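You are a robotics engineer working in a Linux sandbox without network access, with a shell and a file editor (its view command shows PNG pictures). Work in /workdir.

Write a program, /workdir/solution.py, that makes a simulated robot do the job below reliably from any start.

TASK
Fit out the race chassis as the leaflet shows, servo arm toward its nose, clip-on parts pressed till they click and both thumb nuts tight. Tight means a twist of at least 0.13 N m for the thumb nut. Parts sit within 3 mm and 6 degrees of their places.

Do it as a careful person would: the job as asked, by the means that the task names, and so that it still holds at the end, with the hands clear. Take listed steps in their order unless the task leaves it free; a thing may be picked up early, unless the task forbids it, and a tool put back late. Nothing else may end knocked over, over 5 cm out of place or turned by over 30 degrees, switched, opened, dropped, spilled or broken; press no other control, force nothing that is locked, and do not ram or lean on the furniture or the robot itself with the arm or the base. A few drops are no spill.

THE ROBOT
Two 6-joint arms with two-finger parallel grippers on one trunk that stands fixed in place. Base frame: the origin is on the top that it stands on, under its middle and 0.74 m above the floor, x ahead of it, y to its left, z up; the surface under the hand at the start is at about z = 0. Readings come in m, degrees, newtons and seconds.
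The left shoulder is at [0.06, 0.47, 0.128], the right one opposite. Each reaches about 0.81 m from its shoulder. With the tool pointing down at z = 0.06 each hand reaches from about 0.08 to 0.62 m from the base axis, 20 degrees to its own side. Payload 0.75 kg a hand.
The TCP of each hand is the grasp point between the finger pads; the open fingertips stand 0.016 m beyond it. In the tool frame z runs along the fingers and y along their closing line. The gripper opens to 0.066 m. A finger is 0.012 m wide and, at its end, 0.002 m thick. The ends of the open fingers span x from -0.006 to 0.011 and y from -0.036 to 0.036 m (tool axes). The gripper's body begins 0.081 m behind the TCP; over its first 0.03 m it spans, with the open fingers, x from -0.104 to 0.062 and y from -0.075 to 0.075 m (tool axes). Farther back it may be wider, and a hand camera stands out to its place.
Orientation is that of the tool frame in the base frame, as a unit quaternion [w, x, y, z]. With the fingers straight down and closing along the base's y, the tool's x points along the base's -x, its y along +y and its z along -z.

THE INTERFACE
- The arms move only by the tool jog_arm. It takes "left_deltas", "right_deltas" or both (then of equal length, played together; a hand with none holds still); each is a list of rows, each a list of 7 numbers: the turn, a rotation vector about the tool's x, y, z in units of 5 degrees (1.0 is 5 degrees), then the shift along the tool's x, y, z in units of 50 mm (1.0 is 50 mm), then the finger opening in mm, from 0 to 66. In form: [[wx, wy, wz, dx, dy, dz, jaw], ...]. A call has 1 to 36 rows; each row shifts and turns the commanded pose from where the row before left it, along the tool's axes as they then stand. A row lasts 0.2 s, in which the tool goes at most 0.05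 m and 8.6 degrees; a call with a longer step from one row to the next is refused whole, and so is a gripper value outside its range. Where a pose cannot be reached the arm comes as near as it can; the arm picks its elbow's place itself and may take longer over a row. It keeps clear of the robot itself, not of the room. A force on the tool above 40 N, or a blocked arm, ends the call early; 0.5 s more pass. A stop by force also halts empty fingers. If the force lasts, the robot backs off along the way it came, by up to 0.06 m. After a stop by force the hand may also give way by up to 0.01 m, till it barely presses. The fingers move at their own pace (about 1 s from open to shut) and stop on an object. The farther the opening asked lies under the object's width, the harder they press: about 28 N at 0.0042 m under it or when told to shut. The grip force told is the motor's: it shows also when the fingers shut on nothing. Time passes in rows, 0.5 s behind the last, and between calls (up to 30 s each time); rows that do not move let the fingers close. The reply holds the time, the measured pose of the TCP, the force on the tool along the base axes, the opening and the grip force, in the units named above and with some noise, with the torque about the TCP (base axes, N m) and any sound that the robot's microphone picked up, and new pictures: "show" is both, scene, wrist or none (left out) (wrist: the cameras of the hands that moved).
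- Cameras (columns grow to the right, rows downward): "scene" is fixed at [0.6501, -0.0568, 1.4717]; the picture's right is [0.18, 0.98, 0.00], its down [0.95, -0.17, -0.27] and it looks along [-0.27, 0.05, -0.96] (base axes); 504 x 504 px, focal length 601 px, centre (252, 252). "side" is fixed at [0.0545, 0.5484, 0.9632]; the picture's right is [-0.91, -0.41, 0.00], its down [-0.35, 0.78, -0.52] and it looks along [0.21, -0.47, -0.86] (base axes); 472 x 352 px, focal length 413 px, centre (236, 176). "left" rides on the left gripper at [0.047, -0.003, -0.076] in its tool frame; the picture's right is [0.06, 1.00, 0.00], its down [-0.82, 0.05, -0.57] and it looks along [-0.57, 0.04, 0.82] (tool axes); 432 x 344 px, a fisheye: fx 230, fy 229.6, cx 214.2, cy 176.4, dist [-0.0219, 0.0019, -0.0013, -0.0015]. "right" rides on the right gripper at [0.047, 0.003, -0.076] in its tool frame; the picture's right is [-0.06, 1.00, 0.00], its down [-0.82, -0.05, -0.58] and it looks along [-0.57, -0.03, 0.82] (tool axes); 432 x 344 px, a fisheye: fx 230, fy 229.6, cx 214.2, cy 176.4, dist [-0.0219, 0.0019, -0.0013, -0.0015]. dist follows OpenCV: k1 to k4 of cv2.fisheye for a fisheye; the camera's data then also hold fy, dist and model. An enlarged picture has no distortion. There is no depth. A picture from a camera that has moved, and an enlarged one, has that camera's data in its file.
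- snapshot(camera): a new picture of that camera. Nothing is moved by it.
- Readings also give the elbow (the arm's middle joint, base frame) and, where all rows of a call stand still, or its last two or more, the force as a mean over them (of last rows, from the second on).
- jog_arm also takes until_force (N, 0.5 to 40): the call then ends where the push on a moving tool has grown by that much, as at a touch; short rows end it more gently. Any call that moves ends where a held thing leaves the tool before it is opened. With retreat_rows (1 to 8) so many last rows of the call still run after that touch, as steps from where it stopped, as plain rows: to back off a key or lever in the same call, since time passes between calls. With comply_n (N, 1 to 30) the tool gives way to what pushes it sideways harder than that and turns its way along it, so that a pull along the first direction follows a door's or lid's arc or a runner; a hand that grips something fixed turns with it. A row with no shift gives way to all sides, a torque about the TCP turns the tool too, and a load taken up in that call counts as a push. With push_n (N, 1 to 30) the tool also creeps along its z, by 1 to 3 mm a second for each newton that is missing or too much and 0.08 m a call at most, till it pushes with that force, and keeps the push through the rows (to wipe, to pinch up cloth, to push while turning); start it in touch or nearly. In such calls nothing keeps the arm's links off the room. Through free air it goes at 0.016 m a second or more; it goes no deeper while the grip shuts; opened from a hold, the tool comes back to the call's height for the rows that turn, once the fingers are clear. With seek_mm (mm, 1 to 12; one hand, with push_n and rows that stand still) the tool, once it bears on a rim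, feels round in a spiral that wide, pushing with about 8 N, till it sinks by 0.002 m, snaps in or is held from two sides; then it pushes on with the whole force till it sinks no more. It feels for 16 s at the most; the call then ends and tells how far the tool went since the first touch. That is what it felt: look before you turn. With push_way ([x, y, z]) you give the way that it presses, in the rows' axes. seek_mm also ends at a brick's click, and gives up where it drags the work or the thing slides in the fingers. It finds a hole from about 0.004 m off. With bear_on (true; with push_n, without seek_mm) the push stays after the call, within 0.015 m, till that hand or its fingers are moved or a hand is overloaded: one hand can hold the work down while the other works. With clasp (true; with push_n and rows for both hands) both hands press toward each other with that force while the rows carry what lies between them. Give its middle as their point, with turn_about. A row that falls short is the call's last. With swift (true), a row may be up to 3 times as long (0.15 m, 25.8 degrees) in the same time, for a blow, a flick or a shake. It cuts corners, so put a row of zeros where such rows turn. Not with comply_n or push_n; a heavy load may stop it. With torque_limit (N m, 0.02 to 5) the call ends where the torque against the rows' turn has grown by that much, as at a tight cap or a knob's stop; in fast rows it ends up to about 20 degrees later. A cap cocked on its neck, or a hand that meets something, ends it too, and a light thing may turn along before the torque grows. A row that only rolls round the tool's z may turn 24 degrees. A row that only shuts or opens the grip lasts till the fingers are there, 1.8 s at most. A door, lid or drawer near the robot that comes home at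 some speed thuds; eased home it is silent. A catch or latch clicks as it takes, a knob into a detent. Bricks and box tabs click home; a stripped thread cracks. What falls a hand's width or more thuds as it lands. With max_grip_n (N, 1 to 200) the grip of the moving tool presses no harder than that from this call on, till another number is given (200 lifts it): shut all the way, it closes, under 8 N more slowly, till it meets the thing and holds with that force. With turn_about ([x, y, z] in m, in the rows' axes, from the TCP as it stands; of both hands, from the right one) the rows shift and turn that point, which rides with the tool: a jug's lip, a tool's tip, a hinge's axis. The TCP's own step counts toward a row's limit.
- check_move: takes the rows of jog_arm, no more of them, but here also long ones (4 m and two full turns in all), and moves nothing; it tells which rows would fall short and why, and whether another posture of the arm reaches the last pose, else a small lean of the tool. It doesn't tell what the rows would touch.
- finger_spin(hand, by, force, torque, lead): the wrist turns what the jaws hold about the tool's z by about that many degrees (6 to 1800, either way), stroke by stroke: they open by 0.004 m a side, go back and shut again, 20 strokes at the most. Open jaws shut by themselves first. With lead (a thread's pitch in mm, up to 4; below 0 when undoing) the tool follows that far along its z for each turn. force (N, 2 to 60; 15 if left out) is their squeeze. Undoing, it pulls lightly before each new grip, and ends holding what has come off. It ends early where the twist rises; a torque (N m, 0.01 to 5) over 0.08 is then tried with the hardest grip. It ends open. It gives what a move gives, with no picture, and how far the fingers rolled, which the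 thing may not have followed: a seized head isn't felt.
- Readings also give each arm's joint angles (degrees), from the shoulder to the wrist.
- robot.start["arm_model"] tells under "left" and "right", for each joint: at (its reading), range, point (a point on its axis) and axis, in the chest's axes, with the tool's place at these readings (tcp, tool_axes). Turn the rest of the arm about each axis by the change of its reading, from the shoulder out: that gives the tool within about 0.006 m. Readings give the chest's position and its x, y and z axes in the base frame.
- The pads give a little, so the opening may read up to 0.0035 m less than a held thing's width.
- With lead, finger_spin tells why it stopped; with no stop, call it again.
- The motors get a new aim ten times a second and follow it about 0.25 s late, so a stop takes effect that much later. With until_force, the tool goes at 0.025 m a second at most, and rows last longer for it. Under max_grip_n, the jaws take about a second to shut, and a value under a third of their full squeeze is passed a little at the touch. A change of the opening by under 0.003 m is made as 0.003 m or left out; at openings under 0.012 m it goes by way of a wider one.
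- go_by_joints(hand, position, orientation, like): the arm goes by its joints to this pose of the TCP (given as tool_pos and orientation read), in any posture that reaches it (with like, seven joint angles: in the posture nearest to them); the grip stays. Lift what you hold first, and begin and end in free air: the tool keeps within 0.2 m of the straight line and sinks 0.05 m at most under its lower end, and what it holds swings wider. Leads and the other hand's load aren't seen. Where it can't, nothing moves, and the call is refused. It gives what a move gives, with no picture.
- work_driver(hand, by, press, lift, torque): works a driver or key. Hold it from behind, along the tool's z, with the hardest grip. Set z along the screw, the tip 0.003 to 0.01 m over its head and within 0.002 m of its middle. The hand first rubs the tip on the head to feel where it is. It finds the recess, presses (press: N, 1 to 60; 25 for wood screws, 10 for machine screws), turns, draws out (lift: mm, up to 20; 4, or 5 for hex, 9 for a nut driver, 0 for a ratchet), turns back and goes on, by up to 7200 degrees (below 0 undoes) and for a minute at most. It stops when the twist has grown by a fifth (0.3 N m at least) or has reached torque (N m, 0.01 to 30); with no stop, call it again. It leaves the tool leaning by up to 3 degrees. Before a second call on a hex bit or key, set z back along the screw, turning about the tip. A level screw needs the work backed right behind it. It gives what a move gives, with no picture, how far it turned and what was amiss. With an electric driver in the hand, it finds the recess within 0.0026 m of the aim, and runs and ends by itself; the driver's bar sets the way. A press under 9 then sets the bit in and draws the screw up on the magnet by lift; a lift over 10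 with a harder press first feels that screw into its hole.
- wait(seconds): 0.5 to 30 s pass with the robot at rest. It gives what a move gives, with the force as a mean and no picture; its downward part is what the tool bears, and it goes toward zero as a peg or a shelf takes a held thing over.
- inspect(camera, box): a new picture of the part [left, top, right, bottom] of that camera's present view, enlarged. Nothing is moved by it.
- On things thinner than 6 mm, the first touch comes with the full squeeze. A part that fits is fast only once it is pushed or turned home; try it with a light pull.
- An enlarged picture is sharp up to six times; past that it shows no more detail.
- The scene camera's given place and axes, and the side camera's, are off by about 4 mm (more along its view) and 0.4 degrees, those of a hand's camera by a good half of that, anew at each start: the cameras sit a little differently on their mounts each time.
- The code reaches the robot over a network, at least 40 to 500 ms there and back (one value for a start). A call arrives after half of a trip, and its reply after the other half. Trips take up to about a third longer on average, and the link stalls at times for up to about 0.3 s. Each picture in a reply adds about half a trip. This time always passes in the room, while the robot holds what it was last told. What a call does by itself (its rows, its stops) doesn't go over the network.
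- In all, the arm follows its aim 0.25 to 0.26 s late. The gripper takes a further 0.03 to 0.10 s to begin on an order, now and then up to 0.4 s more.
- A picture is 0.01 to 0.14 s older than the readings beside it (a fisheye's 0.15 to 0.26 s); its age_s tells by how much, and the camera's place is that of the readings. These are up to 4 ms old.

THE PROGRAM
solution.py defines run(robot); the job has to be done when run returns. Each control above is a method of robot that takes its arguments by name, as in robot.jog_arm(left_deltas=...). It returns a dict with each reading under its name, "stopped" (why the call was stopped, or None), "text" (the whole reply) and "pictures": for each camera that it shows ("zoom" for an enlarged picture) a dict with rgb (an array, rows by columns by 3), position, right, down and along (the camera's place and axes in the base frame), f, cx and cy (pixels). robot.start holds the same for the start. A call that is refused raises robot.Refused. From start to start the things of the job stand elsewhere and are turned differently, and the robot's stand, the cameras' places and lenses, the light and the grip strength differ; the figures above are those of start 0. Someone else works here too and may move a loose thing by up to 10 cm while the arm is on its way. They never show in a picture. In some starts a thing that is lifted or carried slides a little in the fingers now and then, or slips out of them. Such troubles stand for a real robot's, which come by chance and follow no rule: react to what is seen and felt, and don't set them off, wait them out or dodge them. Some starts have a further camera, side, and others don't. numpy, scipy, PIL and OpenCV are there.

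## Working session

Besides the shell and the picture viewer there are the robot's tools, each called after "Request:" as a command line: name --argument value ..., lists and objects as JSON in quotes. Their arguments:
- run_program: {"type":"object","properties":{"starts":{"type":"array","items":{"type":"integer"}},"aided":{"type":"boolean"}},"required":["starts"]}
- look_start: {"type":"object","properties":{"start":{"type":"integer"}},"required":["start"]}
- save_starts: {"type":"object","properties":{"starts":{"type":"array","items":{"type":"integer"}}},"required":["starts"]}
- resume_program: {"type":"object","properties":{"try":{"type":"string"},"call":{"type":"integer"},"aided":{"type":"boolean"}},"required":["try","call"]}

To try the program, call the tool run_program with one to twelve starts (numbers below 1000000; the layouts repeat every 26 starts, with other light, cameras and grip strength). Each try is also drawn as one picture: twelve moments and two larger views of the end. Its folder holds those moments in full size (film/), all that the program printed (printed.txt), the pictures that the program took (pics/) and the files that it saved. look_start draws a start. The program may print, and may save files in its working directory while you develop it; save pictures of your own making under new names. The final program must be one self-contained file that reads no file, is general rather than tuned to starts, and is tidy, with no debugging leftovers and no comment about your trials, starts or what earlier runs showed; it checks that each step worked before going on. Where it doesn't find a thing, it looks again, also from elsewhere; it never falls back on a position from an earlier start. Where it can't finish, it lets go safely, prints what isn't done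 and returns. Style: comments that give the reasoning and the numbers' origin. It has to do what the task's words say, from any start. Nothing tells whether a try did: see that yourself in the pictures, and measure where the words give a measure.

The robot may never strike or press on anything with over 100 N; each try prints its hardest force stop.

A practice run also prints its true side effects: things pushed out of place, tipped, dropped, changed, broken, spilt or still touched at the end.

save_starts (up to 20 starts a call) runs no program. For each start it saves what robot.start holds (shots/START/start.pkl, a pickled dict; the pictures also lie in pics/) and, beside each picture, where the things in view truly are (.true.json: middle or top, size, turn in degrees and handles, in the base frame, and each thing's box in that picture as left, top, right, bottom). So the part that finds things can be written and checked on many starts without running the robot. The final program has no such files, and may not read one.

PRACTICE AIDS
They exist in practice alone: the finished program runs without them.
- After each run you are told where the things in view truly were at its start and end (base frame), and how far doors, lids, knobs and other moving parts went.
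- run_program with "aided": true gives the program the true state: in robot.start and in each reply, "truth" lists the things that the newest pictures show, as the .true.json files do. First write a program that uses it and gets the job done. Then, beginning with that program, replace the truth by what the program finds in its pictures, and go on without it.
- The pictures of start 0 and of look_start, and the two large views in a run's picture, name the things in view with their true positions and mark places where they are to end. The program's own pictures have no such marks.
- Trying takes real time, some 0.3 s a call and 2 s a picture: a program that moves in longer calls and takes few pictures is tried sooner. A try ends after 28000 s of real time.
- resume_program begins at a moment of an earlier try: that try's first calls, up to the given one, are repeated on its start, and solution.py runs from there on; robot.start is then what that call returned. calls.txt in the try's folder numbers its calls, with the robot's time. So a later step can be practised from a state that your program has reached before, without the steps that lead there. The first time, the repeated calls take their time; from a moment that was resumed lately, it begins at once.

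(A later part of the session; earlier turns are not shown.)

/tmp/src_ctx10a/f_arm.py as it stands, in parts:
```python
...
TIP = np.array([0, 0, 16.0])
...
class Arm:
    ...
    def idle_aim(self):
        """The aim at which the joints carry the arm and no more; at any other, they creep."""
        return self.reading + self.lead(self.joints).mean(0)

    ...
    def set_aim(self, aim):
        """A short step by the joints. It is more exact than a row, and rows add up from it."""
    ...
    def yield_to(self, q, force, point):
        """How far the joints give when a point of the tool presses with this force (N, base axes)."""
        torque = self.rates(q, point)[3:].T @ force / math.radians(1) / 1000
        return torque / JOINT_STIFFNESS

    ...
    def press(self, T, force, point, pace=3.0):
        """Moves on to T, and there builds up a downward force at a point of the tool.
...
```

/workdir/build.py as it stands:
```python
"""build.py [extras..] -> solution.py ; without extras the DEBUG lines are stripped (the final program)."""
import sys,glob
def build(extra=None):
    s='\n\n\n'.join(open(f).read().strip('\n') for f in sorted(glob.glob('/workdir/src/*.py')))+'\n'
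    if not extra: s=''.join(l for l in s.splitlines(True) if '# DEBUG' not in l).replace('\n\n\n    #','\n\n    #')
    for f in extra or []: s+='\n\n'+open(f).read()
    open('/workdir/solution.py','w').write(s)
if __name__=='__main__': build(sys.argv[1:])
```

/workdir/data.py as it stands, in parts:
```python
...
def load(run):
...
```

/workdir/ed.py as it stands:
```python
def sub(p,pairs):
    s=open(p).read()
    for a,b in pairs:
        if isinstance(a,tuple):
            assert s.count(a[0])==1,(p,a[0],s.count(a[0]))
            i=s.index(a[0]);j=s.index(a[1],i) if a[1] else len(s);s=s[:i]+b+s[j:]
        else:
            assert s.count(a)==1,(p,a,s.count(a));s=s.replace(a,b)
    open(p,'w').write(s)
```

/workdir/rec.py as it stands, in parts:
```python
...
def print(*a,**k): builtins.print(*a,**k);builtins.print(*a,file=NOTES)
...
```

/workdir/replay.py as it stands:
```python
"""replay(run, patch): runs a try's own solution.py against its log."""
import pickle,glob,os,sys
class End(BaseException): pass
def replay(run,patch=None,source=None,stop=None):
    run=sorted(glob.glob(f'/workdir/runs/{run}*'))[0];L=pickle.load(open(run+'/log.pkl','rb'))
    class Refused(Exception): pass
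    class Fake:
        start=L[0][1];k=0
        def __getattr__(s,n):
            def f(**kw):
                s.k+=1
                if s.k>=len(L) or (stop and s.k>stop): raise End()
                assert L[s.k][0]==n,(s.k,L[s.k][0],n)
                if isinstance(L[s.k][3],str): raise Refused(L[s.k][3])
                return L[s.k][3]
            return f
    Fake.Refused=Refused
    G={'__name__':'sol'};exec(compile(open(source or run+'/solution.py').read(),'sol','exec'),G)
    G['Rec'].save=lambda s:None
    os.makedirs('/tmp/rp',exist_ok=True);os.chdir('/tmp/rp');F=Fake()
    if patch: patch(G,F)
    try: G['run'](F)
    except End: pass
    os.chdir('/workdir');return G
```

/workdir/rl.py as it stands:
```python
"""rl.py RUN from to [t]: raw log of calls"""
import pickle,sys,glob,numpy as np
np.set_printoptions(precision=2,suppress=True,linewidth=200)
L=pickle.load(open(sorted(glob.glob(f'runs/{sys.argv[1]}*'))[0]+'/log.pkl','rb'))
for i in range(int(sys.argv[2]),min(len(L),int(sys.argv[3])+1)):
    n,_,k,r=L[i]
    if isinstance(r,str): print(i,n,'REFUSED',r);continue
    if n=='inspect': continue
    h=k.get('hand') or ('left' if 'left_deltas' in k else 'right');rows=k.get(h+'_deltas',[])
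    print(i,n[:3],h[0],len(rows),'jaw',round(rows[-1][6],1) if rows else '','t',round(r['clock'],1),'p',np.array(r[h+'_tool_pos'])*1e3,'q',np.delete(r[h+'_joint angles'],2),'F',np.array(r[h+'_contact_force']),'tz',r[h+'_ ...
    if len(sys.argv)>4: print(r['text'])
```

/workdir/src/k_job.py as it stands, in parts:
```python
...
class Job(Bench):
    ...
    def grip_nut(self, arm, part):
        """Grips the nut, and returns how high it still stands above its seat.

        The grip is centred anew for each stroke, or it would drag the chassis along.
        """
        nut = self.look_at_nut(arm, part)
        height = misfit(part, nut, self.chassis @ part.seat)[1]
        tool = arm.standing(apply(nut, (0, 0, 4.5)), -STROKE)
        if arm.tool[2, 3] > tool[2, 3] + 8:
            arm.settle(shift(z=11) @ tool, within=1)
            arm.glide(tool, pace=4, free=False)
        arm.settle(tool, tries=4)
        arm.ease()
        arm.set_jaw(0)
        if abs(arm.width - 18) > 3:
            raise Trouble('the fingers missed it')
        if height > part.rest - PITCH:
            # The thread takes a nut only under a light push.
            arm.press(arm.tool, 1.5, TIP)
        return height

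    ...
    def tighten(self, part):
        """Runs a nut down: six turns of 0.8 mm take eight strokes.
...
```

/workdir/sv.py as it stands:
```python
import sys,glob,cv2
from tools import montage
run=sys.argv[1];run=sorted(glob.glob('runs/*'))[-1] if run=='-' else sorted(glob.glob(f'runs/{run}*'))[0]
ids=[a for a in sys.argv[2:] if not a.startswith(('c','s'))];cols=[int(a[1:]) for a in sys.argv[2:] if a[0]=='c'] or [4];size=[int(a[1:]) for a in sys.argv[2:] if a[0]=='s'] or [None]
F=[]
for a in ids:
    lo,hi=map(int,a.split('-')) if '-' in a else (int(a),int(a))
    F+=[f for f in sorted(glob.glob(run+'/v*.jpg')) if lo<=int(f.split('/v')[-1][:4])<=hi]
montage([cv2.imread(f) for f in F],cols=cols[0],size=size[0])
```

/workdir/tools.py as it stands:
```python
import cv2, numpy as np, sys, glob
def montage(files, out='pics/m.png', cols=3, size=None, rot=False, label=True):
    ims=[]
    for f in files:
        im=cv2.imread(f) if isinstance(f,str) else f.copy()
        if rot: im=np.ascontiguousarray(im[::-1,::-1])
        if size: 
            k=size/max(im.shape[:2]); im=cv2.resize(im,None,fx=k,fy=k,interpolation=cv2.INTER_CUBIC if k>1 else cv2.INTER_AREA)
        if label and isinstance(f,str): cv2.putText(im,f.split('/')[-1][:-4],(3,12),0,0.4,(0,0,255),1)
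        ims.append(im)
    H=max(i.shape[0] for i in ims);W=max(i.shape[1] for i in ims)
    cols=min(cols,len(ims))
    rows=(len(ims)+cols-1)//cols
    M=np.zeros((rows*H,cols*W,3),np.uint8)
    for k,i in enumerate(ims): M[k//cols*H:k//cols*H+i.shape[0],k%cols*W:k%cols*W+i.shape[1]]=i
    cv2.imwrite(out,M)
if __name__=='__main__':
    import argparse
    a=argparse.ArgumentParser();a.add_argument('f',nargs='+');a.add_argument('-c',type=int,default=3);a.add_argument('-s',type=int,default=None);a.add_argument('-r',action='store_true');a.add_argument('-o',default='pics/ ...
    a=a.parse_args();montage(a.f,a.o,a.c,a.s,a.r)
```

```bash
cd /workdir; export OMP_NUM_THREADS=1 OPENBLAS_NUM_THREADS=1; python rl.py 044_start102 741 775 | cut -c1-230; python sv.py 044_start102 744 754 755 769 776 c3 s400
```

```text
741 go_ l 0 jaw  t 1560.0 p [436.1  -3.5  88.7] q [51.8 42.9 52.3 -0.8 67.9  8.5] F [-12.4  16.6  -3.4] tz -0.03 w 17.5 33.4  
742 jog l 5 jaw 0.0 t 1561.9 p [436.2  -4.8  82. ] q [51.7 43.3 52.9 -0.3 66.9  8.4] F [ 3.8 -4.1  6.7] tz 0.0 w 17.5 33.2  
743 go_ l 0 jaw  t 1562.8 p [436.2  -4.9  81.8] q [51.7 43.3 52.9 -0.2 66.9  8.4] F [-9.4 13.2 -2. ] tz -0.03 w 17.5 33.2  
746 go_ l 0 jaw  t 1565.9 p [436.2  -4.9  81.7] q [51.7 43.4 52.8 -0.1 67.   8.4] F [-9.5 11.4 -1.3] tz 0.02 w 17.5 33.2  
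747 jog l 3 jaw 24.6 t 1567.7 p [436.3  -5.1  81.6] q [51.6 43.4 52.8 -0.1 66.8  8.4] F [ 2.4 -4.3  3.8] tz -0.06 w 24.4 0.1  
748 jog l 7 jaw 24.6 t 1570.0 p [435.8  -6.  110.6] q [51.6 43.3 47.3  0.3 72.7  8.2] F [ 4.4 -5.5 -3.6] tz 0.02 w 24.4 0.1  
749 jog l 4 jaw 24.6 t 1571.6 p [435.   -7.  168.9] q [51.6 43.  37.1  0.7 81.5  7.9] F [-3.6  3.7 -6.9] tz 0.01 w 24.4 0.1  
750 jog l 33 jaw 66.0 t 1579.0 p [201.6 445.6 254.7] q [  6.4 -39.2 118.5   2.5 102.9   7.4] F [ 6.2 -2.   5.2] tz 0.04 w 66.0 0.0  
751 jog r 36 jaw 27.0 t 1587.0 p [438.4 -38.6 184.7] q [  48.6   36.3   45.4    0.3   83.4 -138.6] F [-10.5 -13.1  -5.6] tz 0.0 w 26.4 0.0  
752 jog r 7 jaw 27.0 t 1589.2 p [432.5 -11.4 171.3] q [  50.9   40.5   40.6    0.1   83.1 -145.4] F [ -9.7 -11.9  -4.6] tz -0.04 w 26.4 0.0  
753 jog r 8 jaw 27.0 t 1591.5 p [432.1 -12.2 100.9] q [  50.9   48.4   38.6    0.1   85.4 -145. ] F [-12.1 -15.2  -3.7] tz -0.02 w 26.4 0.1  
756 go_ r 0 jaw  t 1595.0 p [430.  -10.9  93.9] q [  51.1   50.9   35.     0.1   88.3 -145.5] F [-14.  -15.7  -4. ] tz 0.01 w 26.4 0.0  
757 go_ r 0 jaw  t 1595.9 p [430.3 -10.6  94.2] q [  51.1   51.3   34.1    0.1   88.9 -145.2] F [-12.5 -15.   -4.2] tz 0.02 w 26.4 0.1  
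758 go_ r 0 jaw  t 1596.9 p [430.7 -10.7  94.7] q [  51.    51.6   33.5    0.2   89.3 -145.7] F [-13.8 -16.6  -3.5] tz -0.01 w 26.4 0.0  
759 jog r 5 jaw 27.0 t 1598.6 p [430.  -11.7  83. ] q [  51.    50.5   37.8    0.2   86.  -145.2] F [10.9 12.6  0.8] tz -0.03 w 26.4 0.2  
760 go_ r 0 jaw  t 1599.6 p [430.7 -11.5  83.4] q [  51.    50.6   37.5    0.    86.1 -145.5] F [-12.7 -15.9  -1.9] tz -0.02 w 26.4 0.0  
761 go_ r 0 jaw  t 1600.6 p [431.1 -10.9  83.6] q [  51.    51.    36.9    0.1   86.4 -145.5] F [-12.6 -15.5  -3.1] tz 0.02 w 26.4 0.0  
762 go_ r 0 jaw  t 1601.5 p [431.3 -10.5  83.4] q [  51.    51.    36.8    0.1   86.4 -145.5] F [10.3 10.6  3.9] tz 0.01 w 26.4 0.1  
763 jog r 3 jaw 0.0 t 1603.2 p [430.2 -10.8  82.1] q [  51.1   51.    37.     0.    86.4 -145.5] F [ 2.9  3.5 -0.2] tz -0.02 w 17.5 32.8  
764 jog r 3 jaw 0.0 t 1604.6 p [430.1 -10.9  81.8] q [  51.1   50.8   37.4    0.    86.1 -145.5] F [17.  18.4  3.5] tz 0.03 w 17.5 32.5  
765 jog r 36 jaw 0.0 t 1612.7 p [428.7 -10.1  96.7] q [ 51.2  49.1  37.8   0.2  86.1 144.1] F [-8.2 -9.4 -2.4] tz 0.02 w 17.5 33.2 thud, thud, thud, thud 
766 go_ r 0 jaw  t 1613.6 p [428.1 -10.1  94.9] q [ 51.2  49.2  38.1   0.3  86.  144.2] F [10.1 11.7  2.6] tz -0.01 w 17.5 33.3  
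767 jog r 3 jaw 27.0 t 1615.2 p [427.9 -10.3  97. ] q [ 51.2  49.1  37.8   0.3  86.3 144.2] F [-7.5 -9.1 -4.8] tz 0.0 w 27.4 0.1  
768 jog r 36 jaw 27.0 t 1623.2 p [426.8  -9.7  97.7] q [  51.3   49.1   37.8    0.4   86.4 -144.9] F [-8.4 -9.7 -4.5] tz -0.04 w 27.4 0.1  
770 go_ r 0 jaw  t 1624.8 p [426.6 -10.3  95.7] q [  51.3   49.    38.2    0.5   86.2 -145.4] F [15.7 19.1  2.1] tz 0.02 w 27.4 0.0  
771 jog r 3 jaw 35.4 t 1626.4 p [426.2 -10.5  96.2] q [  51.3   48.9   38.3    0.5   86.2 -144.9] F [ 0.3 -0.6 -4.5] tz 0.05 w 35.6 0.1  
772 jog r 7 jaw 35.4 t 1628.6 p [425.7 -10.2 128.1] q [  51.3   46.7   36.5    0.6   88.  -144.7] F [14.9 18.3  4.2] tz 0.0 w 35.6 0.1  
773 jog r 4 jaw 35.4 t 1630.2 p [424.3 -10.4 170.2] q [  51.3   40.7   40.3    0.7   84.7 -144.7] F [ 9.9 11.4  2.7] tz -0.03 w 35.6 0.1  
774 jog r 33 jaw 66.0 t 1637.6 p [422.4 -28.5 170.7] q [50.5 32.4 55.5  0.2 74.6 -0.4] F [11.  13.9  3.2] tz -0.01 w 65.3 0.1  
775 jog r 5 jaw 66.0 t 1639.4 p [422.1 -28.9 148.7] q [50.5 32.3 59.8  0.4 70.4 -0.9] F [-1.3 -0.6 -1.4] tz -0.01 w 65.3 0.1  
```

View /workdir/pics/m.png

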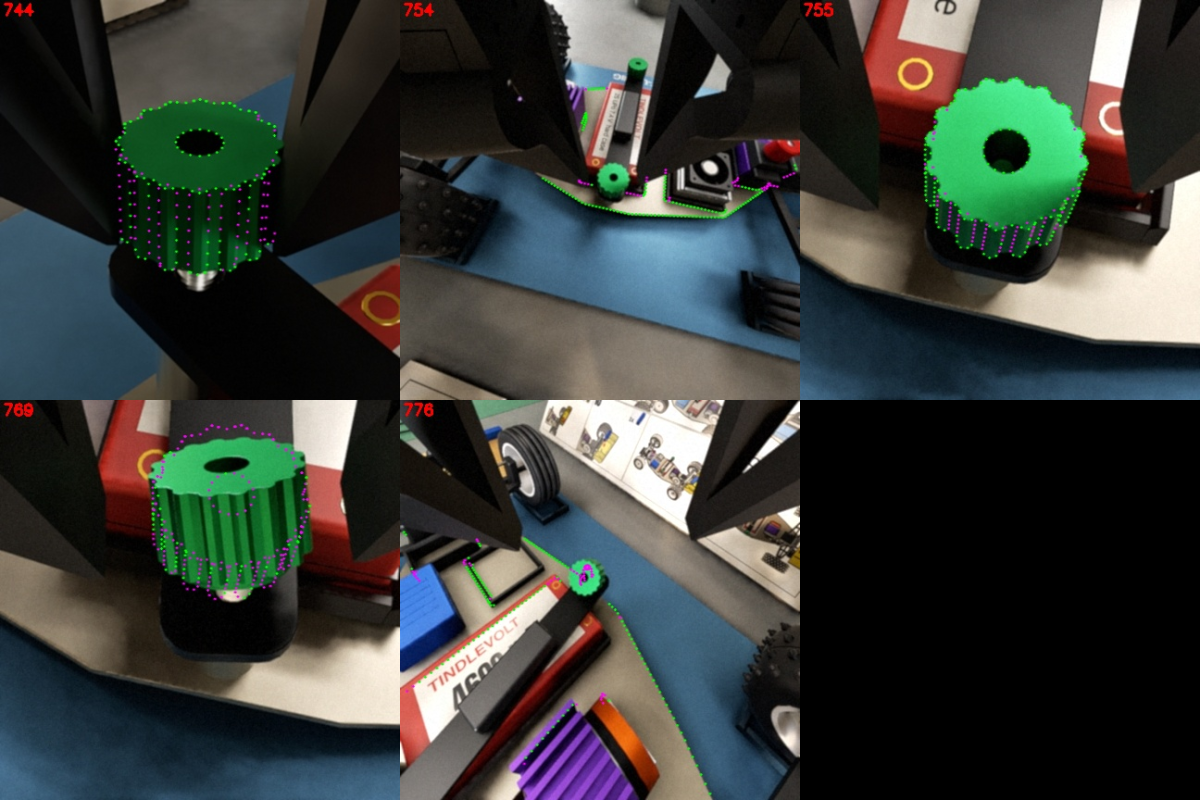

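```bash
cd /workdir; cat mkresume.py; sed -n '760,768p' runs/044_start102/calls.txt | cut -c1-200; export OMP_NUM_THREADS=1; python rl.py 044_start102 765 765 t | cut -c1-600; python - <<'E'
import pickle,numpy as np
np.set_printoptions(precision=3,suppress=True,linewidth=200)
L=pickle.load(open('runs/044_start102/log.pkl','rb'))
for i in (763,764,765): 
    k=L[i][2];print(i,{a:b for a,b in k.items() if 'deltas' not in a});print(np.array(k['right_deltas'])[:4])
E
```

```text
"""mkresume.py RUN CALL [test.py]: solution.py that takes up the Job state of RUN after CALL, and runs test(J) (default: the rest of the job)."""
import sys,pickle,base64,zlib,io,contextlib,numpy as np,os
from replay import replay
import build
run,call=sys.argv[1],int(sys.argv[2]);cache=f'/workdir/states/{run}_{call}.pkl';os.makedirs('/workdir/states',exist_ok=True)
if not os.path.exists(cache):
    box={}
    def patch(G,F):
        init=G['Job'].__init__
        def new(s,r): init(s,r);box['J']=s;box['start']=r.start
        G['Job'].__init__=new;G['Job'].show=G['Job'].keep=lambda *a,**k:None
    with contextlib.redirect_stdout(io.StringIO()): G=replay(run,patch,stop=call)
    J=box['J'];st={k:v for k,v in box['start'].items() if k!='pictures'}
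    st['pictures']={n:{**p,'rgb':np.zeros_like(p['rgb'])} for n,p in box['start']['pictures'].items()}
    S=dict(start=st,chassis=J.chassis,active=J.active.name,boards=[(G['BOARDS'].index(b),T) for b,T in J.boards],
      arms=[{k:getattr(a,k) for k in 'offsets mount trim aim jaw in_step'.split()} for a in J.arms],
      parts=[dict(T=p.T,seat=p.seat,last_seen=p.last_seen,seen_by=[a.name for a in p.seen_by]) for p in J.parts],
      load=J.load and (J.load.arm.name,J.parts.index(J.load.part),J.load.T,J.load.width,J.load.expected))
    pickle.dump(S,open(cache,'wb'))
blob=base64.b64encode(zlib.compress(open(cache,'rb').read())).decode()
open('/tmp/res.py','w').write(f'STATE={blob!r}\n'+'''
def test(J):
    J.get_ready=lambda:None
    J.do()
def run(robot):
    import base64,zlib
    S=pickle.loads(zlib.decompress(base64.b64decode(STATE)))
    R=Rec(robot);now=robot.start;R.start=S['start'];J=Job(R);J.R=R;t0=time.process_time()
    arms={a.name:a for a in J.arms}
    for a,s in zip(J.arms,S['arms']): a.__dict__.update(s)
    rep=now if 'left_joint angles' in now else R.wait(seconds=0.5)
    for a in J.arms: a.take_in(rep)
    J.chassis,J.active,J.boards=S['chassis'],arms[S['active']],[(BOARDS[k],T) for k,T in S['boards']]
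    for p,s in zip(J.parts,S['parts']): p.__dict__.update(s);p.seen_by={arms[n] for n in s['seen_by']}
    if S['load']:
        n,k,T,w,e=S['load'];J.load=Load(arms[n],J.parts[k],T,w,False);J.load.expected=e
    try: test(J)
    finally: R.save()
    print('cpu',round(time.process_time()-t0),'calls',len(R.log))
''')
os.chdir('/workdir');build.build(['rec.py','/tmp/res.py']+sys.argv[3:])
760 1599.6 s go_by_joints
761 1600.6 s go_by_joints
762 1601.5 s go_by_joints
763 1603.2 s jog_arm
764 1604.6 s jog_arm
765 1612.7 s jog_arm
766 1613.6 s go_by_joints
767 1615.2 s jog_arm
768 1623.2 s jog_arm
765 jog r 36 jaw 0.0 t 1612.7 p [428.7 -10.1  96.7] q [ 51.2  49.1  37.8   0.2  86.1 144.1] F [-8.2 -9.4 -2.4] tz 0.02 w 17.5 33.2 thud, thud, thud, thud 
clock: 1612.7
left_tool_pos: [0.2002, 0.4463, 0.2538]
left_orientation: [-0.022, -0.005, 1.0, -0.019]
left_contact_force: [0.9, -0.2, -0.1]
left_ft_torque: [0.04, -0.01, 0.03]
left_gripper_width: 0.066
left_grip_force: 0.1
left_joint angles: [6.0, -39.6, 0.0, 118.9, 2.6, 103.0, 7.1]
left_elbow: [-0.0841, 0.4849, 0.3972]
right_tool_pos: [0.4287, -0.0101, 0.0967]
right_orientation: [-0.01, 0.724, 0.687, 0.059]
right_contact_force: [-8.2, -9.4, -2.4]
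right_ft_torque: [0.13, -0.17, 0.02]
right_gripper_width: 0.0175
right_grip_force: 33.2
right_joint angles: [51.2, 49.1, 0.0, 37.8, 0.2, 86.1, 144.1]
right_elbow: [0.2271, -0.263, 0.279]
right joints allow a turn about the tool's z of: [30.0, -320.0]
chest position: [-0.0, -0.0001, 0.128]
chest axes: [[1.0, 0.0, 0.0], [0.0, 1.0, 0.0], [0.0, 0.0, 1.0]]
heard: thud, thud, thud, thud
763 {'max_grip_n': 200}
[[0. 0. 0. 0. 0. 0. 0.]
 [0. 0. 0. 0. 0. 0. 0.]
 [0. 0. 0. 0. 0. 0. 0.]]
764 {}
[[ 0.082  0.136 -0.023  0.002 -0.021 -0.177  0.   ]
 [-0.039 -0.056  0.    -0.015  0.01   0.051  0.   ]
 [ 0.     0.     0.     0.     0.     0.     0.   ]]
765 {'torque_limit': 0.15}
[[ 0.    -0.     1.612  0.     0.    -0.     0.   ]
 [ 0.    -0.     1.612  0.     0.     0.     0.   ]
 [ 0.     0.     1.612  0.     0.     0.     0.   ]
 [-0.    -0.     1.612  0.     0.     0.     0.   ]]
```

```bash
cd /workdir; cat > solution.py <<'E'
import numpy as np
def run(robot):
    row=[0,0,1.612,0,0,0,0]
    for k in range(6):
        r=robot.jog_arm(right_deltas=[row]*6,torque_limit=0.15)
        print(k,r['right_tool_pos'],r['right_joint angles'],r['right_contact_force'],r['right_ft_torque'],r['right_gripper_width'],r.get('heard'),r['stopped'])
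        robot.inspect(camera='right',box=[164,90,264,190])
E
```

```text
(no output)
```

Request:
resume_program --try "044_start102" --call 764

```text
start 102: the program ran to its end; ended at 1619 s after 12 calls; force stops 0; side effects: racer nut is still touched; picture: runs/045_start102/film.png
truly, at the start (base frame, m): steering servo middle [0.296, 0.261, 0.028], turned 89.0 degrees; radio receiver middle [0.306, 0.326, 0.014], turned -108.0 degrees; speed controller middle [0.426, 0.244, 0.017], turned -91.0 degrees; brushless motor middle [0.284, -0.371, 0.024], turned -90.0 degrees; race battery middle [0.256, -0.291, 0.019], turned 110.0 degrees; battery brace middle [0.413, -0.4, 0.014], turned -162.0 degrees; buggy wing middle [0.461, -0.288, 0.02], turned -90.0 degrees; servo arm middle [0.362, 0.246, 0.013], turned -91.0 degrees; receiver cover middle [0.364, 0.299, 0.017], turned 11.0 degrees; cooling fan middle [0.513, 0.237, 0.012], turned 19.0 degrees; heat sink middle [0.52, -0.41, 0.022], turned 4.0 degrees; thumb nut middle [0.464, 0.303, 0.013], turned -100.0 degrees; thumb nut middle [0.44, 0.378, 0.009], turned 179.0 degrees; wing clamp middle [0.498, 0.336, 0.013], turned -91.0 degrees; race chassis middle [0.375, -0.015, 0.052], turned -90.0 degrees; radio parts board middle [0.397, 0.285, 0.003], turned -91.0 degrees
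truly, at the end (base frame, m): steering servo middle [0.375, 0.095, 0.05], turned -90.0 degrees; radio receiver middle [0.346, 0.051, 0.036], turned -91.0 degrees; speed controller middle [0.403, 0.051, 0.039], turned -90.0 degrees; brushless motor middle [0.367, -0.079, 0.046], turned -90.0 degrees; race battery middle [0.374, -0.018, 0.041], turned -90.0 degrees; battery brace middle [0.373, -0.017, 0.061], turned -90.0 degrees; buggy wing middle [0.461, -0.288, 0.02], turned -90.0 degrees; servo arm middle [0.385, 0.103, 0.074], turned -87.0 degrees; receiver cover middle [0.345, 0.051, 0.039], turned -91.0 degrees; cooling fan middle [0.403, 0.051, 0.053], turned -91.0 degrees; heat sink middle [0.374, -0.079, 0.055], turned -90.0 degrees; thumb nut middle [0.434, -0.017, 0.068], turned 70.0 degrees; thumb nut middle [0.314, -0.017, 0.063], turned -58.0 degrees; wing clamp middle [0.498, 0.336, 0.013], turned -91.0 degrees; race chassis middle [0.374, -0.018, 0.052], turned -90.0 degrees; set-up jig middle [0.374, -0.005, 0.007], turned -90.0 degrees
0 [0.4305, -0.011, 0.0823] [51.2, 50.6, 0.0, 37.7, -0.2, 85.9, -97.7] [2.7, 4.2, -8.5] [-0.38, 0.15, 0.05] 0.0178 None None
1 [0.4315, -0.0103, 0.0827] [51.1, 50.6, 0.0, 37.8, -0.1, 85.5, -49.2] [19.1, 20.6, 0.2] [-0.27, 0.36, 0.04] 0.0178 None None
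2 [0.4322, -0.0116, 0.0843] [51.0, 50.5, 0.0, 37.5, -0.1, 85.9, -0.7] [-5.6, -9.9, -12.9] [0.3, -0.28, 0.06] 0.0175 None None
3 [0.4328, -0.013, 0.0841] [50.9, 50.6, 0.0, 37.5, -0.2, 86.1, 47.3] [6.5, 5.1, -6.0] [-0.16, -0.22, 0.01] 0.0178 None None
4 [0.4323, -0.0138, 0.0837] [50.8, 50.6, 0.0, 37.4, -0.2, 86.4, 95.9] [15.8, 16.1, 5.6] [-0.48, 0.36, 0.01] 0.0178 None None
5 [0.4315, -0.0141, 0.0833] [50.9, 50.5, 0.0, 37.8, -0.1, 86.3, 144.1] [14.0, 14.7, 4.5] [-0.37, 0.2, 0.03] 0.0175 None None
```

```bash
cd /workdir; python - <<'E'
import pickle
L=pickle.load(open('runs/044_start102/log.pkl','rb'))
rows=L[765][2]['right_deltas']
open('solution.py','w').write(f'''
def run(robot):
    rows={rows!r}
    r=robot.jog_arm(right_deltas=rows[:18],torque_limit=0.15)
    print(r['right_tool_pos'],r['right_joint angles'],r['right_contact_force'],r['right_ft_torque'],r['right_gripper_width'],r.get('heard'),r['stopped'])
    robot.inspect(camera='right',box=[164,90,264,190])
''')
E
```

```text
(no output)
```

Request:
resume_program --try "044_start102" --call 764

```text
start 102: the program ran to its end; ended at 1610 s after 2 calls; force stops 0; side effects: racer nut is still touched; picture: runs/046_start102/film.png
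truly, at the start (base frame, m): steering servo middle [0.296, 0.261, 0.028], turned 89.0 degrees; radio receiver middle [0.306, 0.326, 0.014], turned -108.0 degrees; speed controller middle [0.426, 0.244, 0.017], turned -91.0 degrees; brushless motor middle [0.284, -0.371, 0.024], turned -90.0 degrees; race battery middle [0.256, -0.291, 0.019], turned 110.0 degrees; battery brace middle [0.413, -0.4, 0.014], turned -162.0 degrees; buggy wing middle [0.461, -0.288, 0.02], turned -90.0 degrees; servo arm middle [0.362, 0.246, 0.013], turned -91.0 degrees; receiver cover middle [0.364, 0.299, 0.017], turned 11.0 degrees; cooling fan middle [0.513, 0.237, 0.012], turned 19.0 degrees; heat sink middle [0.52, -0.41, 0.022], turned 4.0 degrees; thumb nut middle [0.464, 0.303, 0.013], turned -100.0 degrees; thumb nut middle [0.44, 0.378, 0.009], turned 179.0 degrees; wing clamp middle [0.498, 0.336, 0.013], turned -91.0 degrees; race chassis middle [0.375, -0.015, 0.052], turned -90.0 degrees; radio parts board middle [0.397, 0.285, 0.003], turned -91.0 degrees
truly, at the end (base frame, m): steering servo middle [0.375, 0.095, 0.051], turned -90.0 degrees; speed controller middle [0.403, 0.051, 0.04], turned -90.0 degrees; brushless motor middle [0.367, -0.079, 0.047], turned -90.0 degrees; race battery middle [0.373, -0.018, 0.042], turned -90.0 degrees; battery brace middle [0.373, -0.017, 0.062], turned -90.0 degrees; buggy wing middle [0.461, -0.288, 0.02], turned -90.0 degrees; servo arm middle [0.384, 0.103, 0.075], turned -87.0 degrees; receiver cover middle [0.345, 0.051, 0.039], turned -91.0 degrees; cooling fan middle [0.403, 0.051, 0.054], turned -91.0 degrees; heat sink middle [0.373, -0.08, 0.056], turned -90.0 degrees; thumb nut middle [0.434, -0.018, 0.07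], turned -144.0 degrees; thumb nut middle [0.314, -0.017, 0.064], turned -59.0 degrees; wing clamp middle [0.498, 0.336, 0.013], turned -91.0 degrees; race chassis middle [0.374, -0.019, 0.053], turned -90.0 degrees; set-up jig middle [0.374, -0.005, 0.007], turned -90.0 degrees; leaflet middle [0.663, 0.091, 0.133], turned -93.0 degrees
[0.4318, -0.0124, 0.0852] [50.9, 50.4, 0.0, 37.6, -0.1, 86.1, -0.9] [9.8, 8.1, -4.8] [-0.15, 0.19, 0.06] 0.0175 None None
```

```bash
cd /workdir; for d in runs/04[34]_*; do echo -n "$d: "; awk '/\] nut /{h=$NF} /\] stroke/{s=$0; sub(/.*\[/,"",s); sub(/\].*/,"",s); split(s,a," "); if (h+0>4.2) printf "%s>%s ", h, a[3]}' <(sed 's/ *\]$//' $d/notes.txt); echo; done
```

```text
runs/043_start54: 5.67>-0.71 4.47>-1.02 5.72>-0.89 4.82>-0.71 
runs/043_start57: 6.35>-0.69 4.79>-0.61 4.45>-1. 6.2>-0.31 4.98>-0.1 4.55>2.39 
runs/043_start62: 5.88>-0.6 4.4>-0.8 7.01>-0.7 5.63>-0.79 4.61>-0.41 
runs/043_start64: 6.12>-0.9 5.38>-0.72 4.52>-0.62 6.06>-0.88 5.01>-0.97 4.73>-1.07 4.33>-0.7 
runs/043_start65: 6.68>-0.62 5.84>-0.61 4.61>-0.83 4.3>-0.75 5.77>-0.69 4.59>-0.71 
runs/043_start66: 6.06>-0.78 4.86>-0.9 4.3>-0.5 5.37>-0.77 4.92>-0.99 
runs/043_start72: 5.37>-0.95 6.03>-0.52 5.06>-0.71 4.57>-0.81 
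runs/043_start73: 5.59>-0.67 4.47>-0.79 5.84>-3.38 4.65>0.7 
runs/043_start74: 5.82>-0.78 4.81>-0.5 4.46>-0.8 6.03>-0.69 5.37>-0.5 
runs/043_start78: 5.98>-0.33 5.07>-0.75 6.38>2.33 4.68>2.43 
runs/044_start102: 6.>-0.21 6.35>14.79 
runs/044_start79: 6.02>-0.79 5.31>-1.01 4.5>-1.08 6.13>-0.78 5.42>-0.68 4.52>-0.99 
runs/044_start81: 5.99>-0.51 4.96>-0.6 6.42>-0.79 5.17>-0.7 4.75>-0.69 
runs/044_start82: 5.52>-0.77 4.81>-0.38 6.72>-0.61 5.67>-0.89 4.45>-0.67 
runs/044_start84: 6.44>-0.78 5.49>-0.78 4.69>-0.6 5.66>-0.7 4.62>-0.71 
runs/044_start86: 5.99>-0.81 5.03>-0.6 4.99>-0.81 6.54>-0.5 5.23>-0.68 4.26>-0.79 4.43>-0.9 
runs/044_start87: 5.4>-0.99 4.46>-1.02 6.7>-0.76 5.52>-1.35 5.19>-0.48 4.26>-0.9 
runs/044_start89: 6.21>-0.63 4.77>-0.65 6.2>0.62 4.94>-0.36 4.52>-0.72 
```

```bash
cd /workdir; python - <<'E'
from ed import sub
sub('src/k_job.py',[
('''            # The thread takes a nut only under a light push.
            arm.press(arm.tool, 1.5, TIP)
''','''            # The thread takes a nut only under a light push. The joints creep as the wrist turns,
            # so the aim then keeps that push alone; any lead for friction could lift the chassis.
            arm.press(arm.tool, 1.5, TIP)
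            arm.set_aim(arm.idle_aim() + arm.yield_to(arm.joints, -3 * Z, TIP))
'''),
])
E
cat > t39.py <<'E'
def test(J):
    J.tighten([p for p in J.parts if p.name=='nut'][1])
    print(open('notes.txt').read())
E
export OMP_NUM_THREADS=1 OPENBLAS_NUM_THREADS=1; time python mkresume.py 044_start102 748 t39.py
```

```text
real	1m36.397s
user	1m34.914s
sys	0m1.460s
```

Request:
resume_program --try "044_start102" --call 748

```text
start 102: the program ran to its end; ended at 1820 s after 103 calls; force stops 0; side effects: none; picture: runs/047_start102/film.png
truly, at the start (base frame, m): steering servo middle [0.296, 0.261, 0.028], turned 89.0 degrees; radio receiver middle [0.306, 0.326, 0.014], turned -108.0 degrees; speed controller middle [0.426, 0.244, 0.017], turned -91.0 degrees; brushless motor middle [0.284, -0.371, 0.024], turned -90.0 degrees; race battery middle [0.256, -0.291, 0.019], turned 110.0 degrees; battery brace middle [0.413, -0.4, 0.014], turned -162.0 degrees; buggy wing middle [0.461, -0.288, 0.02], turned -90.0 degrees; servo arm middle [0.362, 0.246, 0.013], turned -91.0 degrees; receiver cover middle [0.364, 0.299, 0.017], turned 11.0 degrees; cooling fan middle [0.513, 0.237, 0.012], turned 19.0 degrees; heat sink middle [0.52, -0.41, 0.022], turned 4.0 degrees; thumb nut middle [0.464, 0.303, 0.013], turned -100.0 degrees; thumb nut middle [0.44, 0.378, 0.009], turned 179.0 degrees; wing clamp middle [0.498, 0.336, 0.013], turned -91.0 degrees; race chassis middle [0.375, -0.015, 0.052], turned -90.0 degrees; radio parts board middle [0.397, 0.285, 0.003], turned -91.0 degrees
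truly, at the end (base frame, m): steering servo middle [0.374, 0.096, 0.05], turned -90.0 degrees; radio receiver middle [0.345, 0.052, 0.036], turned -91.0 degrees; speed controller middle [0.402, 0.052, 0.039], turned -90.0 degrees; brushless motor middle [0.367, -0.078, 0.046], turned -90.0 degrees; race battery middle [0.373, -0.017, 0.041], turned -90.0 degrees; battery brace middle [0.373, -0.016, 0.06], turned -90.0 degrees; buggy wing middle [0.461, -0.288, 0.02], turned -90.0 degrees; servo arm middle [0.383, 0.104, 0.074], turned -87.0 degrees; receiver cover middle [0.345, 0.052, 0.039], turned -90.0 degrees; cooling fan middle [0.402, 0.052, 0.053], turned -90.0 degrees; heat sink middle [0.373, -0.079, 0.055], turned -90.0 degrees; thumb nut middle [0.434, -0.017, 0.063], turned -34.0 degrees; thumb nut middle [0.314, -0.016, 0.063], turned -58.0 degrees; wing clamp middle [0.498, 0.336, 0.013], turned -91.0 degrees; race chassis middle [0.374, -0.018, 0.052], turned -90.0 degrees; set-up jig middle [0.374, -0.005, 0.007], turned -90.0 degrees
[6] chassis 0.68 171 [ 0.06 -0.01 -0.03 -0.72  0.56  0.58]
[7] nut 0.61 [ 0.01 -0.15  3.99 -0.45  0.26  6.44]
[18] stroke None [ 0.55 -0.93  0.02] 17.5 0.01
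[22] nut 0.59 [-0.01 -0.09  2.41 -0.71 -0.52  5.31]
[31] stroke None [ 1.87 -0.54 -0.33] 17.8 0.03
[35] nut 0.53 [ 0.05 -0.1  -5.5   0.19 -0.45  4.49]
[44] stroke None [0.07 0.43 0.01] 17.5 0.0
[48] nut 0.58 [ -0.    -0.02 -12.1   -0.23  -0.29   3.96]
[54] stroke None [0.43 0.11 0.39] 17.5 0.03
[58] nut 0.6 [ 0.01 -0.1   3.73  0.    0.01  2.81]
[62] stroke None [0.34 0.3  0.5 ] 17.5 0.03
[66] nut 0.51 [ 0.06 -0.16 18.35 -0.05 -0.31  2.48]
[73] stroke None [ 1.27 -0.61  0.4 ] 17.5 0.03
[77] nut 0.54 [  0.04  -0.01 -12.36  -0.09  -0.07   1.64]
[81] stroke None [0.57 0.56 0.48] 17.5 0.04
[85] nut 0.57 [ 0.   -0.09  3.48 -0.19 -0.02  1.89]
[91] stroke 125.26 [-0.26 -1.22  0.44] 17.5 -0.17
[95] nut 0.55 [  0.03  -0.03 -11.4    0.02  -0.14   1.06]
[99] stroke 7.33 [ 0.44  0.01 -0.11] 17.5 -0.09

cpu 6 calls 104
```

```bash
cd /workdir; python - <<'E'
from ed import sub
sub('src/k_job.py',[
('''            # The thread takes a nut only under a light push. The joints creep as the wrist turns,
            # so the aim then keeps that push alone; any lead for friction could lift the chassis.
            arm.press(arm.tool, 1.5, TIP)
            arm.set_aim(arm.idle_aim() + arm.yield_to(arm.joints, -3 * Z, TIP))
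''','''            # The thread takes a nut only under a light push.
            arm.press(arm.tool, 1.5, TIP)
        # The joints creep to their aim while the wrist turns, and must not lift the chassis by
        # the nut. So the aim has no lead for friction, and bears down with 3 N to cover its error.
        arm.set_aim(arm.idle_aim() + arm.yield_to(arm.joints, -3 * Z, TIP))
'''),
])
E
export OMP_NUM_THREADS=1 OPENBLAS_NUM_THREADS=1; python mkresume.py 044_start102 748 t39.py; grep -n -B12 -A14 "no way to take" runs/044_start79/notes.txt | cut -c1-170 | head -90
```

```text
276-[583] chassis 0.69 297 [-0.08 -0.06 -0.05  0.41  0.12  0.24]
277-[583] seated 0.77 0.18 0.22
278-[587] chassis 0.73 310 [ 0.07 -0.04  0.06 -0.16  0.3  -0.27]
279-[588] on seat 0.82
280-[588] sits 0.71 0.19 2.86
281-[593] plan nut left stage 90 14.9 lean 95.0 pad [0. 0. 7.] w 18.6 ground -1.52 tilts 5.63 15.79
282-[598] hover 0.03 [-0.12 -0.11 -0.27 -2.79 -5.61  0.03]
283-nut: it isn't where it was; trying again
284-[604] spot green [559.03 149.52  15.  ] 315 True 0.85
285-[608] identify ['nut'] nut 0.59 [560.75 147.81   8.62] 89.72
286-[608]    colour 0.98 0.9
287-[608]    way 0.59 False 89.7 73.37
288:nut: there is no way to take it; trying again
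289-[614] spot green [559.51 149.99  15.  ] 315 True 0.85
290-[618] identify ['nut'] nut 0.6 [560.81 147.84   8.53] 89.78
291-[618]    colour 0.98 0.9
292-[618]    way 0.6 False 89.75 73.46
293:nut: there is no way to take it; trying again
294-[624] spot green [558.84 150.38  15.  ] 316 True 0.85
295-[628] identify ['nut'] nut 0.58 [560.97 147.88   8.43] 89.77
296-[628]    colour 0.98 0.9
297-[628]    way 0.58 False 89.77 73.52
298:nut: there is no way to take it; trying again
299-[634] spot green [559.04 150.5   15.  ] 316 True 0.85
300-[638] identify ['nut'] nut 0.59 [560.83 147.85   8.69] 89.76
301-[638]    colour 0.97 0.9
302-[638]    way 0.59 False 89.76 73.43
303:nut: there is no way to take it; trying again
304-[644] spot green [559.22 150.3   15.  ] 317 True 0.85
305-[648] identify ['nut'] nut 0.59 [560.85 147.88   8.4 ] 89.82
306-[648]    colour 0.98 0.9
307-[648]    way 0.59 False 89.8 73.53
308:nut: there is no way to take it; trying again
309-[654] spot green [559.27 150.43  15.  ] 318 True 0.86
310-[658] identify ['nut'] nut 0.59 [560.71 147.88   8.65] 89.8
311-[658]    colour 0.98 0.9
312-[658]    way 0.51 False 89.62 74.0
313-[658] plan nut left stage 90 23.67 lean -60.0 pad [0.  0.  6.5] w 13.0 ground -0.34 tilts 55.67 30.0
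314-[662] hover 0.56 [-0.58  0.31 -0.52  0.   -3.29  0.19]
315-[667] at grasp [ 0.06 -0.12 -0.05  0.07 -0.38  0.34]
316-[669] width 12.7 13.0 26.8
317-[671] in hand 0.48 [-0.07  2.01 -0.32  0.88 -0.46 -0.32]  12.7
318-[676] in hand 0.66 [ 0.78  1.44  0.06  1.33 -0.2  -1.82] SLID 12.7
319-[678] set down [-0.17  0.15  0.1  -0.01 -0.61 -0.55]
320-[681] plan nut right stage 20 8.21 lean 60.0 pad [0. 0. 7.] w 18.6 ground 0.0 tilts 30.0 40.0
321-[691] identify ['nut'] nut 0.53 [132.26 100.23   8.6 ] 89.21
322-[691]    colour 0.96 0.9
```

Request:
resume_program --try "044_start102" --call 748

```text
start 102: the program ran to its end; ended at 1832 s after 115 calls; force stops 0; side effects: none; picture: runs/048_start102/film.png
truly, at the start (base frame, m): steering servo middle [0.296, 0.261, 0.028], turned 89.0 degrees; radio receiver middle [0.306, 0.326, 0.014], turned -108.0 degrees; speed controller middle [0.426, 0.244, 0.017], turned -91.0 degrees; brushless motor middle [0.284, -0.371, 0.024], turned -90.0 degrees; race battery middle [0.256, -0.291, 0.019], turned 110.0 degrees; battery brace middle [0.413, -0.4, 0.014], turned -162.0 degrees; buggy wing middle [0.461, -0.288, 0.02], turned -90.0 degrees; servo arm middle [0.362, 0.246, 0.013], turned -91.0 degrees; receiver cover middle [0.364, 0.299, 0.017], turned 11.0 degrees; cooling fan middle [0.513, 0.237, 0.012], turned 19.0 degrees; heat sink middle [0.52, -0.41, 0.022], turned 4.0 degrees; thumb nut middle [0.464, 0.303, 0.013], turned -100.0 degrees; thumb nut middle [0.44, 0.378, 0.009], turned 179.0 degrees; wing clamp middle [0.498, 0.336, 0.013], turned -91.0 degrees; race chassis middle [0.375, -0.015, 0.052], turned -90.0 degrees; radio parts board middle [0.397, 0.285, 0.003],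 turned -91.0 degrees
truly, at the end (base frame, m): steering servo middle [0.374, 0.095, 0.05], turned -90.0 degrees; speed controller middle [0.402, 0.052, 0.039], turned -90.0 degrees; brushless motor middle [0.366, -0.079, 0.046], turned -90.0 degrees; race battery middle [0.373, -0.017, 0.041], turned -90.0 degrees; battery brace middle [0.372, -0.017, 0.06], turned -90.0 degrees; buggy wing middle [0.461, -0.288, 0.02], turned -90.0 degrees; servo arm middle [0.383, 0.103, 0.074], turned -87.0 degrees; receiver cover middle [0.344, 0.051, 0.039], turned -90.0 degrees; cooling fan middle [0.402, 0.052, 0.053], turned -90.0 degrees; heat sink middle [0.373, -0.079, 0.055], turned -90.0 degrees; thumb nut middle [0.433, -0.017, 0.063], turned -31.0 degrees; thumb nut middle [0.313, -0.017, 0.063], turned -58.0 degrees; wing clamp middle [0.498, 0.336, 0.013], turned -91.0 degrees; race chassis middle [0.373, -0.018, 0.052], turned -90.0 degrees; set-up jig middle [0.374, -0.005, 0.007], turned -90.0 degrees; leaflet middle [0.663, 0.091, 0.133], turned -93.0 degrees
[6] chassis 0.68 169 [ 0.03  0.   -0.02 -1.17  0.54  0.44]
[7] nut 0.58 [ 0.05 -0.11  3.92 -0.34  0.01  6.17]
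[17] stroke None [ 1.08 -1.45 -0.48] 17.8 0.04
[21] nut 0.57 [-0.06 -0.09  2.04 -0.47 -1.01  5.72]
[30] stroke None [ 0.82 -0.34 -0.59] 17.8 0.04
[34] nut 0.52 [ 0.01 -0.09 -5.    0.02  0.05  5.13]
[43] stroke None [ 0.73  0.04 -0.2 ] 17.5 0.05
[47] nut 0.59 [ 0.01 -0.11 10.23 -0.05 -0.17  4.43]
[56] stroke None [ 0.36 -0.03  0.12] 17.5 0.06
[60] nut 0.59 [ 0.03 -0.12  4.04  0.02  0.54  3.7 ]
[68] stroke None [ 0.68 -0.52 -0.68] 17.5 0.05
[72] nut 0.51 [ 0.03 -0.07 -4.07  0.07 -0.57  3.71]
[80] stroke None [ 1.19  0.36 -0.01] 17.5 0.03
[84] nut 0.56 [ 0.04 -0.07 10.87 -0.37 -0.64  1.15]
[92] stroke None [ 0.24 -0.09 -0.01] 17.5 0.07
[96] nut 0.56 [ 0.   -0.13  5.66  0.06  0.27  2.42]
[101] stroke 122.88 [-0.02 -1.11 -0.56] 17.5 -0.11
[105] nut 0.53 [-0.01 -0.05 -6.66 -0.28 -0.37  1.32]
[111] stroke 3.25 [-0.78 -0.24  0.02] 17.5 -0.18

cpu 5 calls 116
```

```bash
cd /workdir; export OMP_NUM_THREADS=1; python sv.py 044_start79 604 607 608 662 c4 s330; ls runs/044_start79/film; python - <<'E'
import cv2,numpy as np,glob
f=sorted(glob.glob('/workdir/runs/044_start79/film/*'))
a=cv2.imread('/workdir/pics/m.png');ims=[cv2.resize(cv2.imread(f[i]),(660,660)) for i in (6,7)]
b=np.hstack(ims);print(a.shape,b.shape)
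cv2.imwrite('/workdir/pics/m.png',np.vstack([a,b[:, :a.shape[1]]]))
E
```

```text
00_0s.png
01_67s.png
02_127s.png
03_210s.png
04_347s.png
05_544s.png
06_876s.png
07_1083s.png
08_1366s.png
09_1713s.png
10_2110s.png
11_2579s.png
(330, 1320, 3) (660, 1320, 3)
```

View /workdir/pics/m.png

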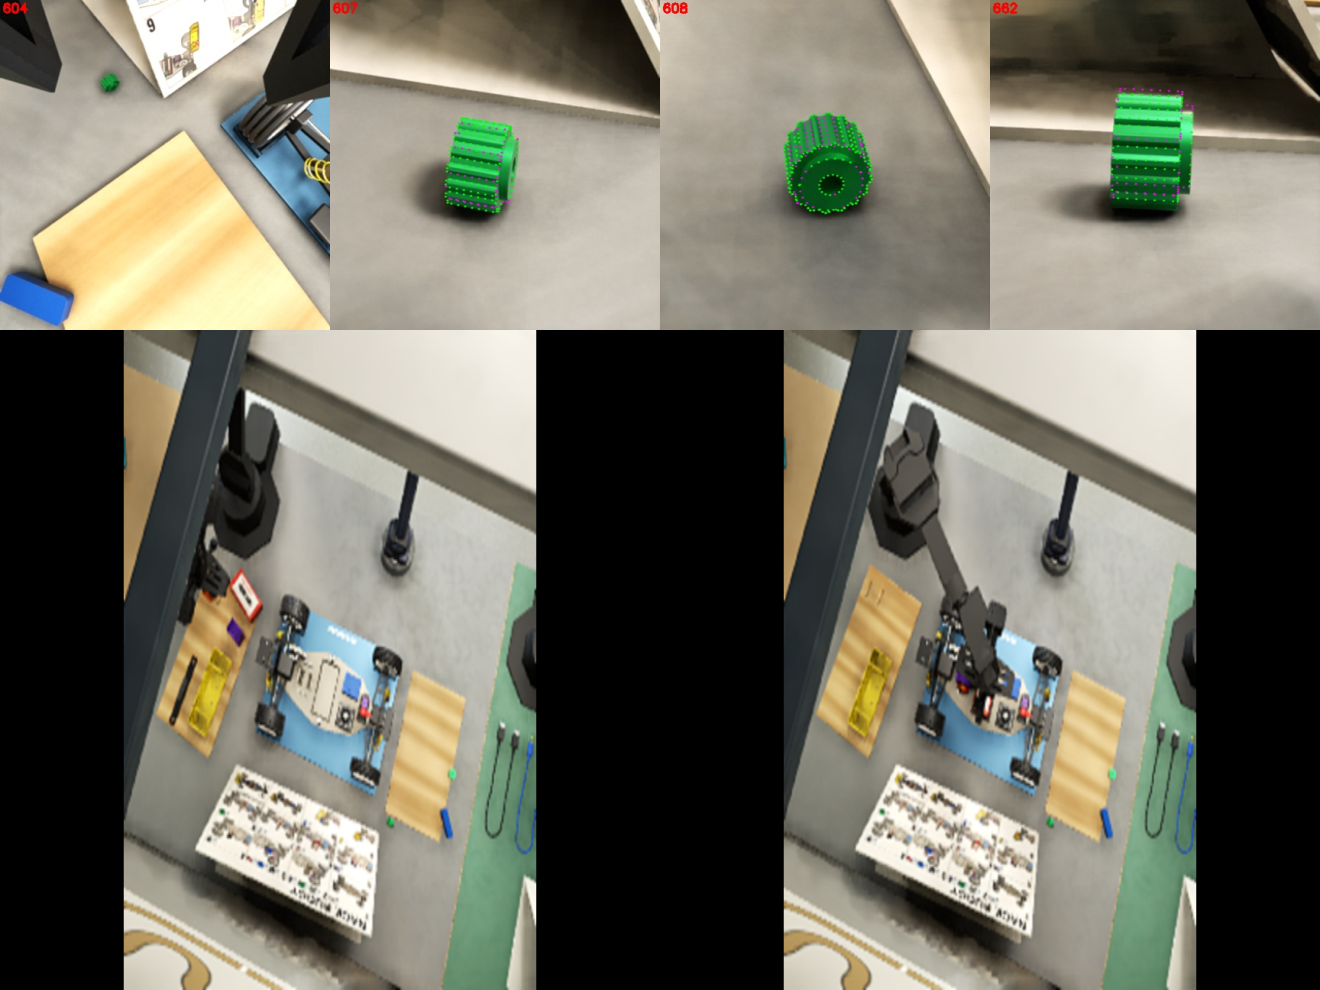

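```bash
cd /workdir; python - <<'E'
import json,glob,collections
seen={}
for f in sorted(glob.glob('shots/*/pics/*.true.json')+glob.glob('shots/*/*.true.json')):
    d=json.load(open(f));st=int(f.split('/')[1])
    things=d if isinstance(d,list) else d.get('things',d)
    for t in things:
        if t['name'] in('leaflet','race chassis') or 'chart' in t['name'] or 'stand' in t['name']: seen.setdefault(st%26,{})[t['name']]=t
for k in sorted(seen):
    s=seen[k]
    if 'leaflet' in s and 'race chassis' in s:
        l,c=s['leaflet'],s['race chassis'];m=l.get('middle') or l.get('top')
        print(k,[round(1000*(a-b)) for a,b in zip(m,c['middle'][:2]+[0])],l['size'],[v for kk,v in l.items() if 'turn' in kk],list(s))
E
```

```text
(no output)
```

```bash
cd /workdir; ls shots | head -30 | tr '\n' ' '; ls shots/0 shots/0/pics; head -c 700 shots/0/pics/*scene*.true.json; grep -l leaflet shots/*/pics/*.true.json | wc -l; python - <<'E'
import pickle,glob
for f in sorted(glob.glob('runs/026_*/kept.pkl')):
    K=pickle.load(open(f,'rb'))
    for k in K:
        if k[1]=='truth':
            print(f,type(k[2]),[ (n,v.get('middle'),v.get('size'),v.get('turn')) for n,v in (k[2].items() if isinstance(k[2],dict) else []) if 'leaf' in n or 'chassis' in n]);break
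E
```

```text
0 1 10 11 12 13 14 15 16 17 18 19 2 20 21 22 23 24 25 26 27 3 4 5 52 6 7 8 9 shots/0:
pics
start.pkl

shots/0/pics:
000_left.json
000_left.png
000_left.true.json
000_right.json
000_right.png
000_right.true.json
000_scene.json
000_scene.png
000_scene.true.json
000_side.json
000_side.png
000_side.true.json
{"time_s": 0.0, "things": [{"name": "steering servo", "centre": [0.257, 0.241, 0.028], "size": [0.02, 0.054, 0.044], "yaw": 24.0, "tilt": 0, "foot_top_z": [0.006, 0.05], "box": [329, 230, 350, 249]}, {"name": "radio receiver", "centre": [0.286, 0.314, 0.014], "size": [0.034, 0.024, 0.016], "yaw": -117.0, "tilt": 0, "foot_top_z": [0.006, 0.022], "box": [362, 240, 378, 254]}, {"name": "speed controller", "centre": [0.524, 0.297, 0.016], "size": [0.04, 0.037, 0.022], "yaw": -174.0, "tilt": 13, "foot_top_z": [0.0, 0.031], "box": [375, 331, 396, 352]}, {"name": "brushless motor", "centre": [0.235, -0.381, 0.024], "size": [0.036, 0.065, 0.036], "yaw": -89.0, "tilt": 3, "foot_top_z": [0.005, 0.043]0
runs/026_start27/kept.pkl <class 'list'> []
runs/026_start28/kept.pkl <class 'list'> []
runs/026_start29/kept.pkl <class 'list'> []
runs/026_start31/kept.pkl <class 'list'> []
runs/026_start34/kept.pkl <class 'list'> []
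runs/026_start36/kept.pkl <class 'list'> []
runs/026_start37/kept.pkl <class 'list'> []
runs/026_start38/kept.pkl <class 'list'> []
runs/026_start40/kept.pkl <class 'list'> []
runs/026_start50/kept.pkl <class 'list'> []
```

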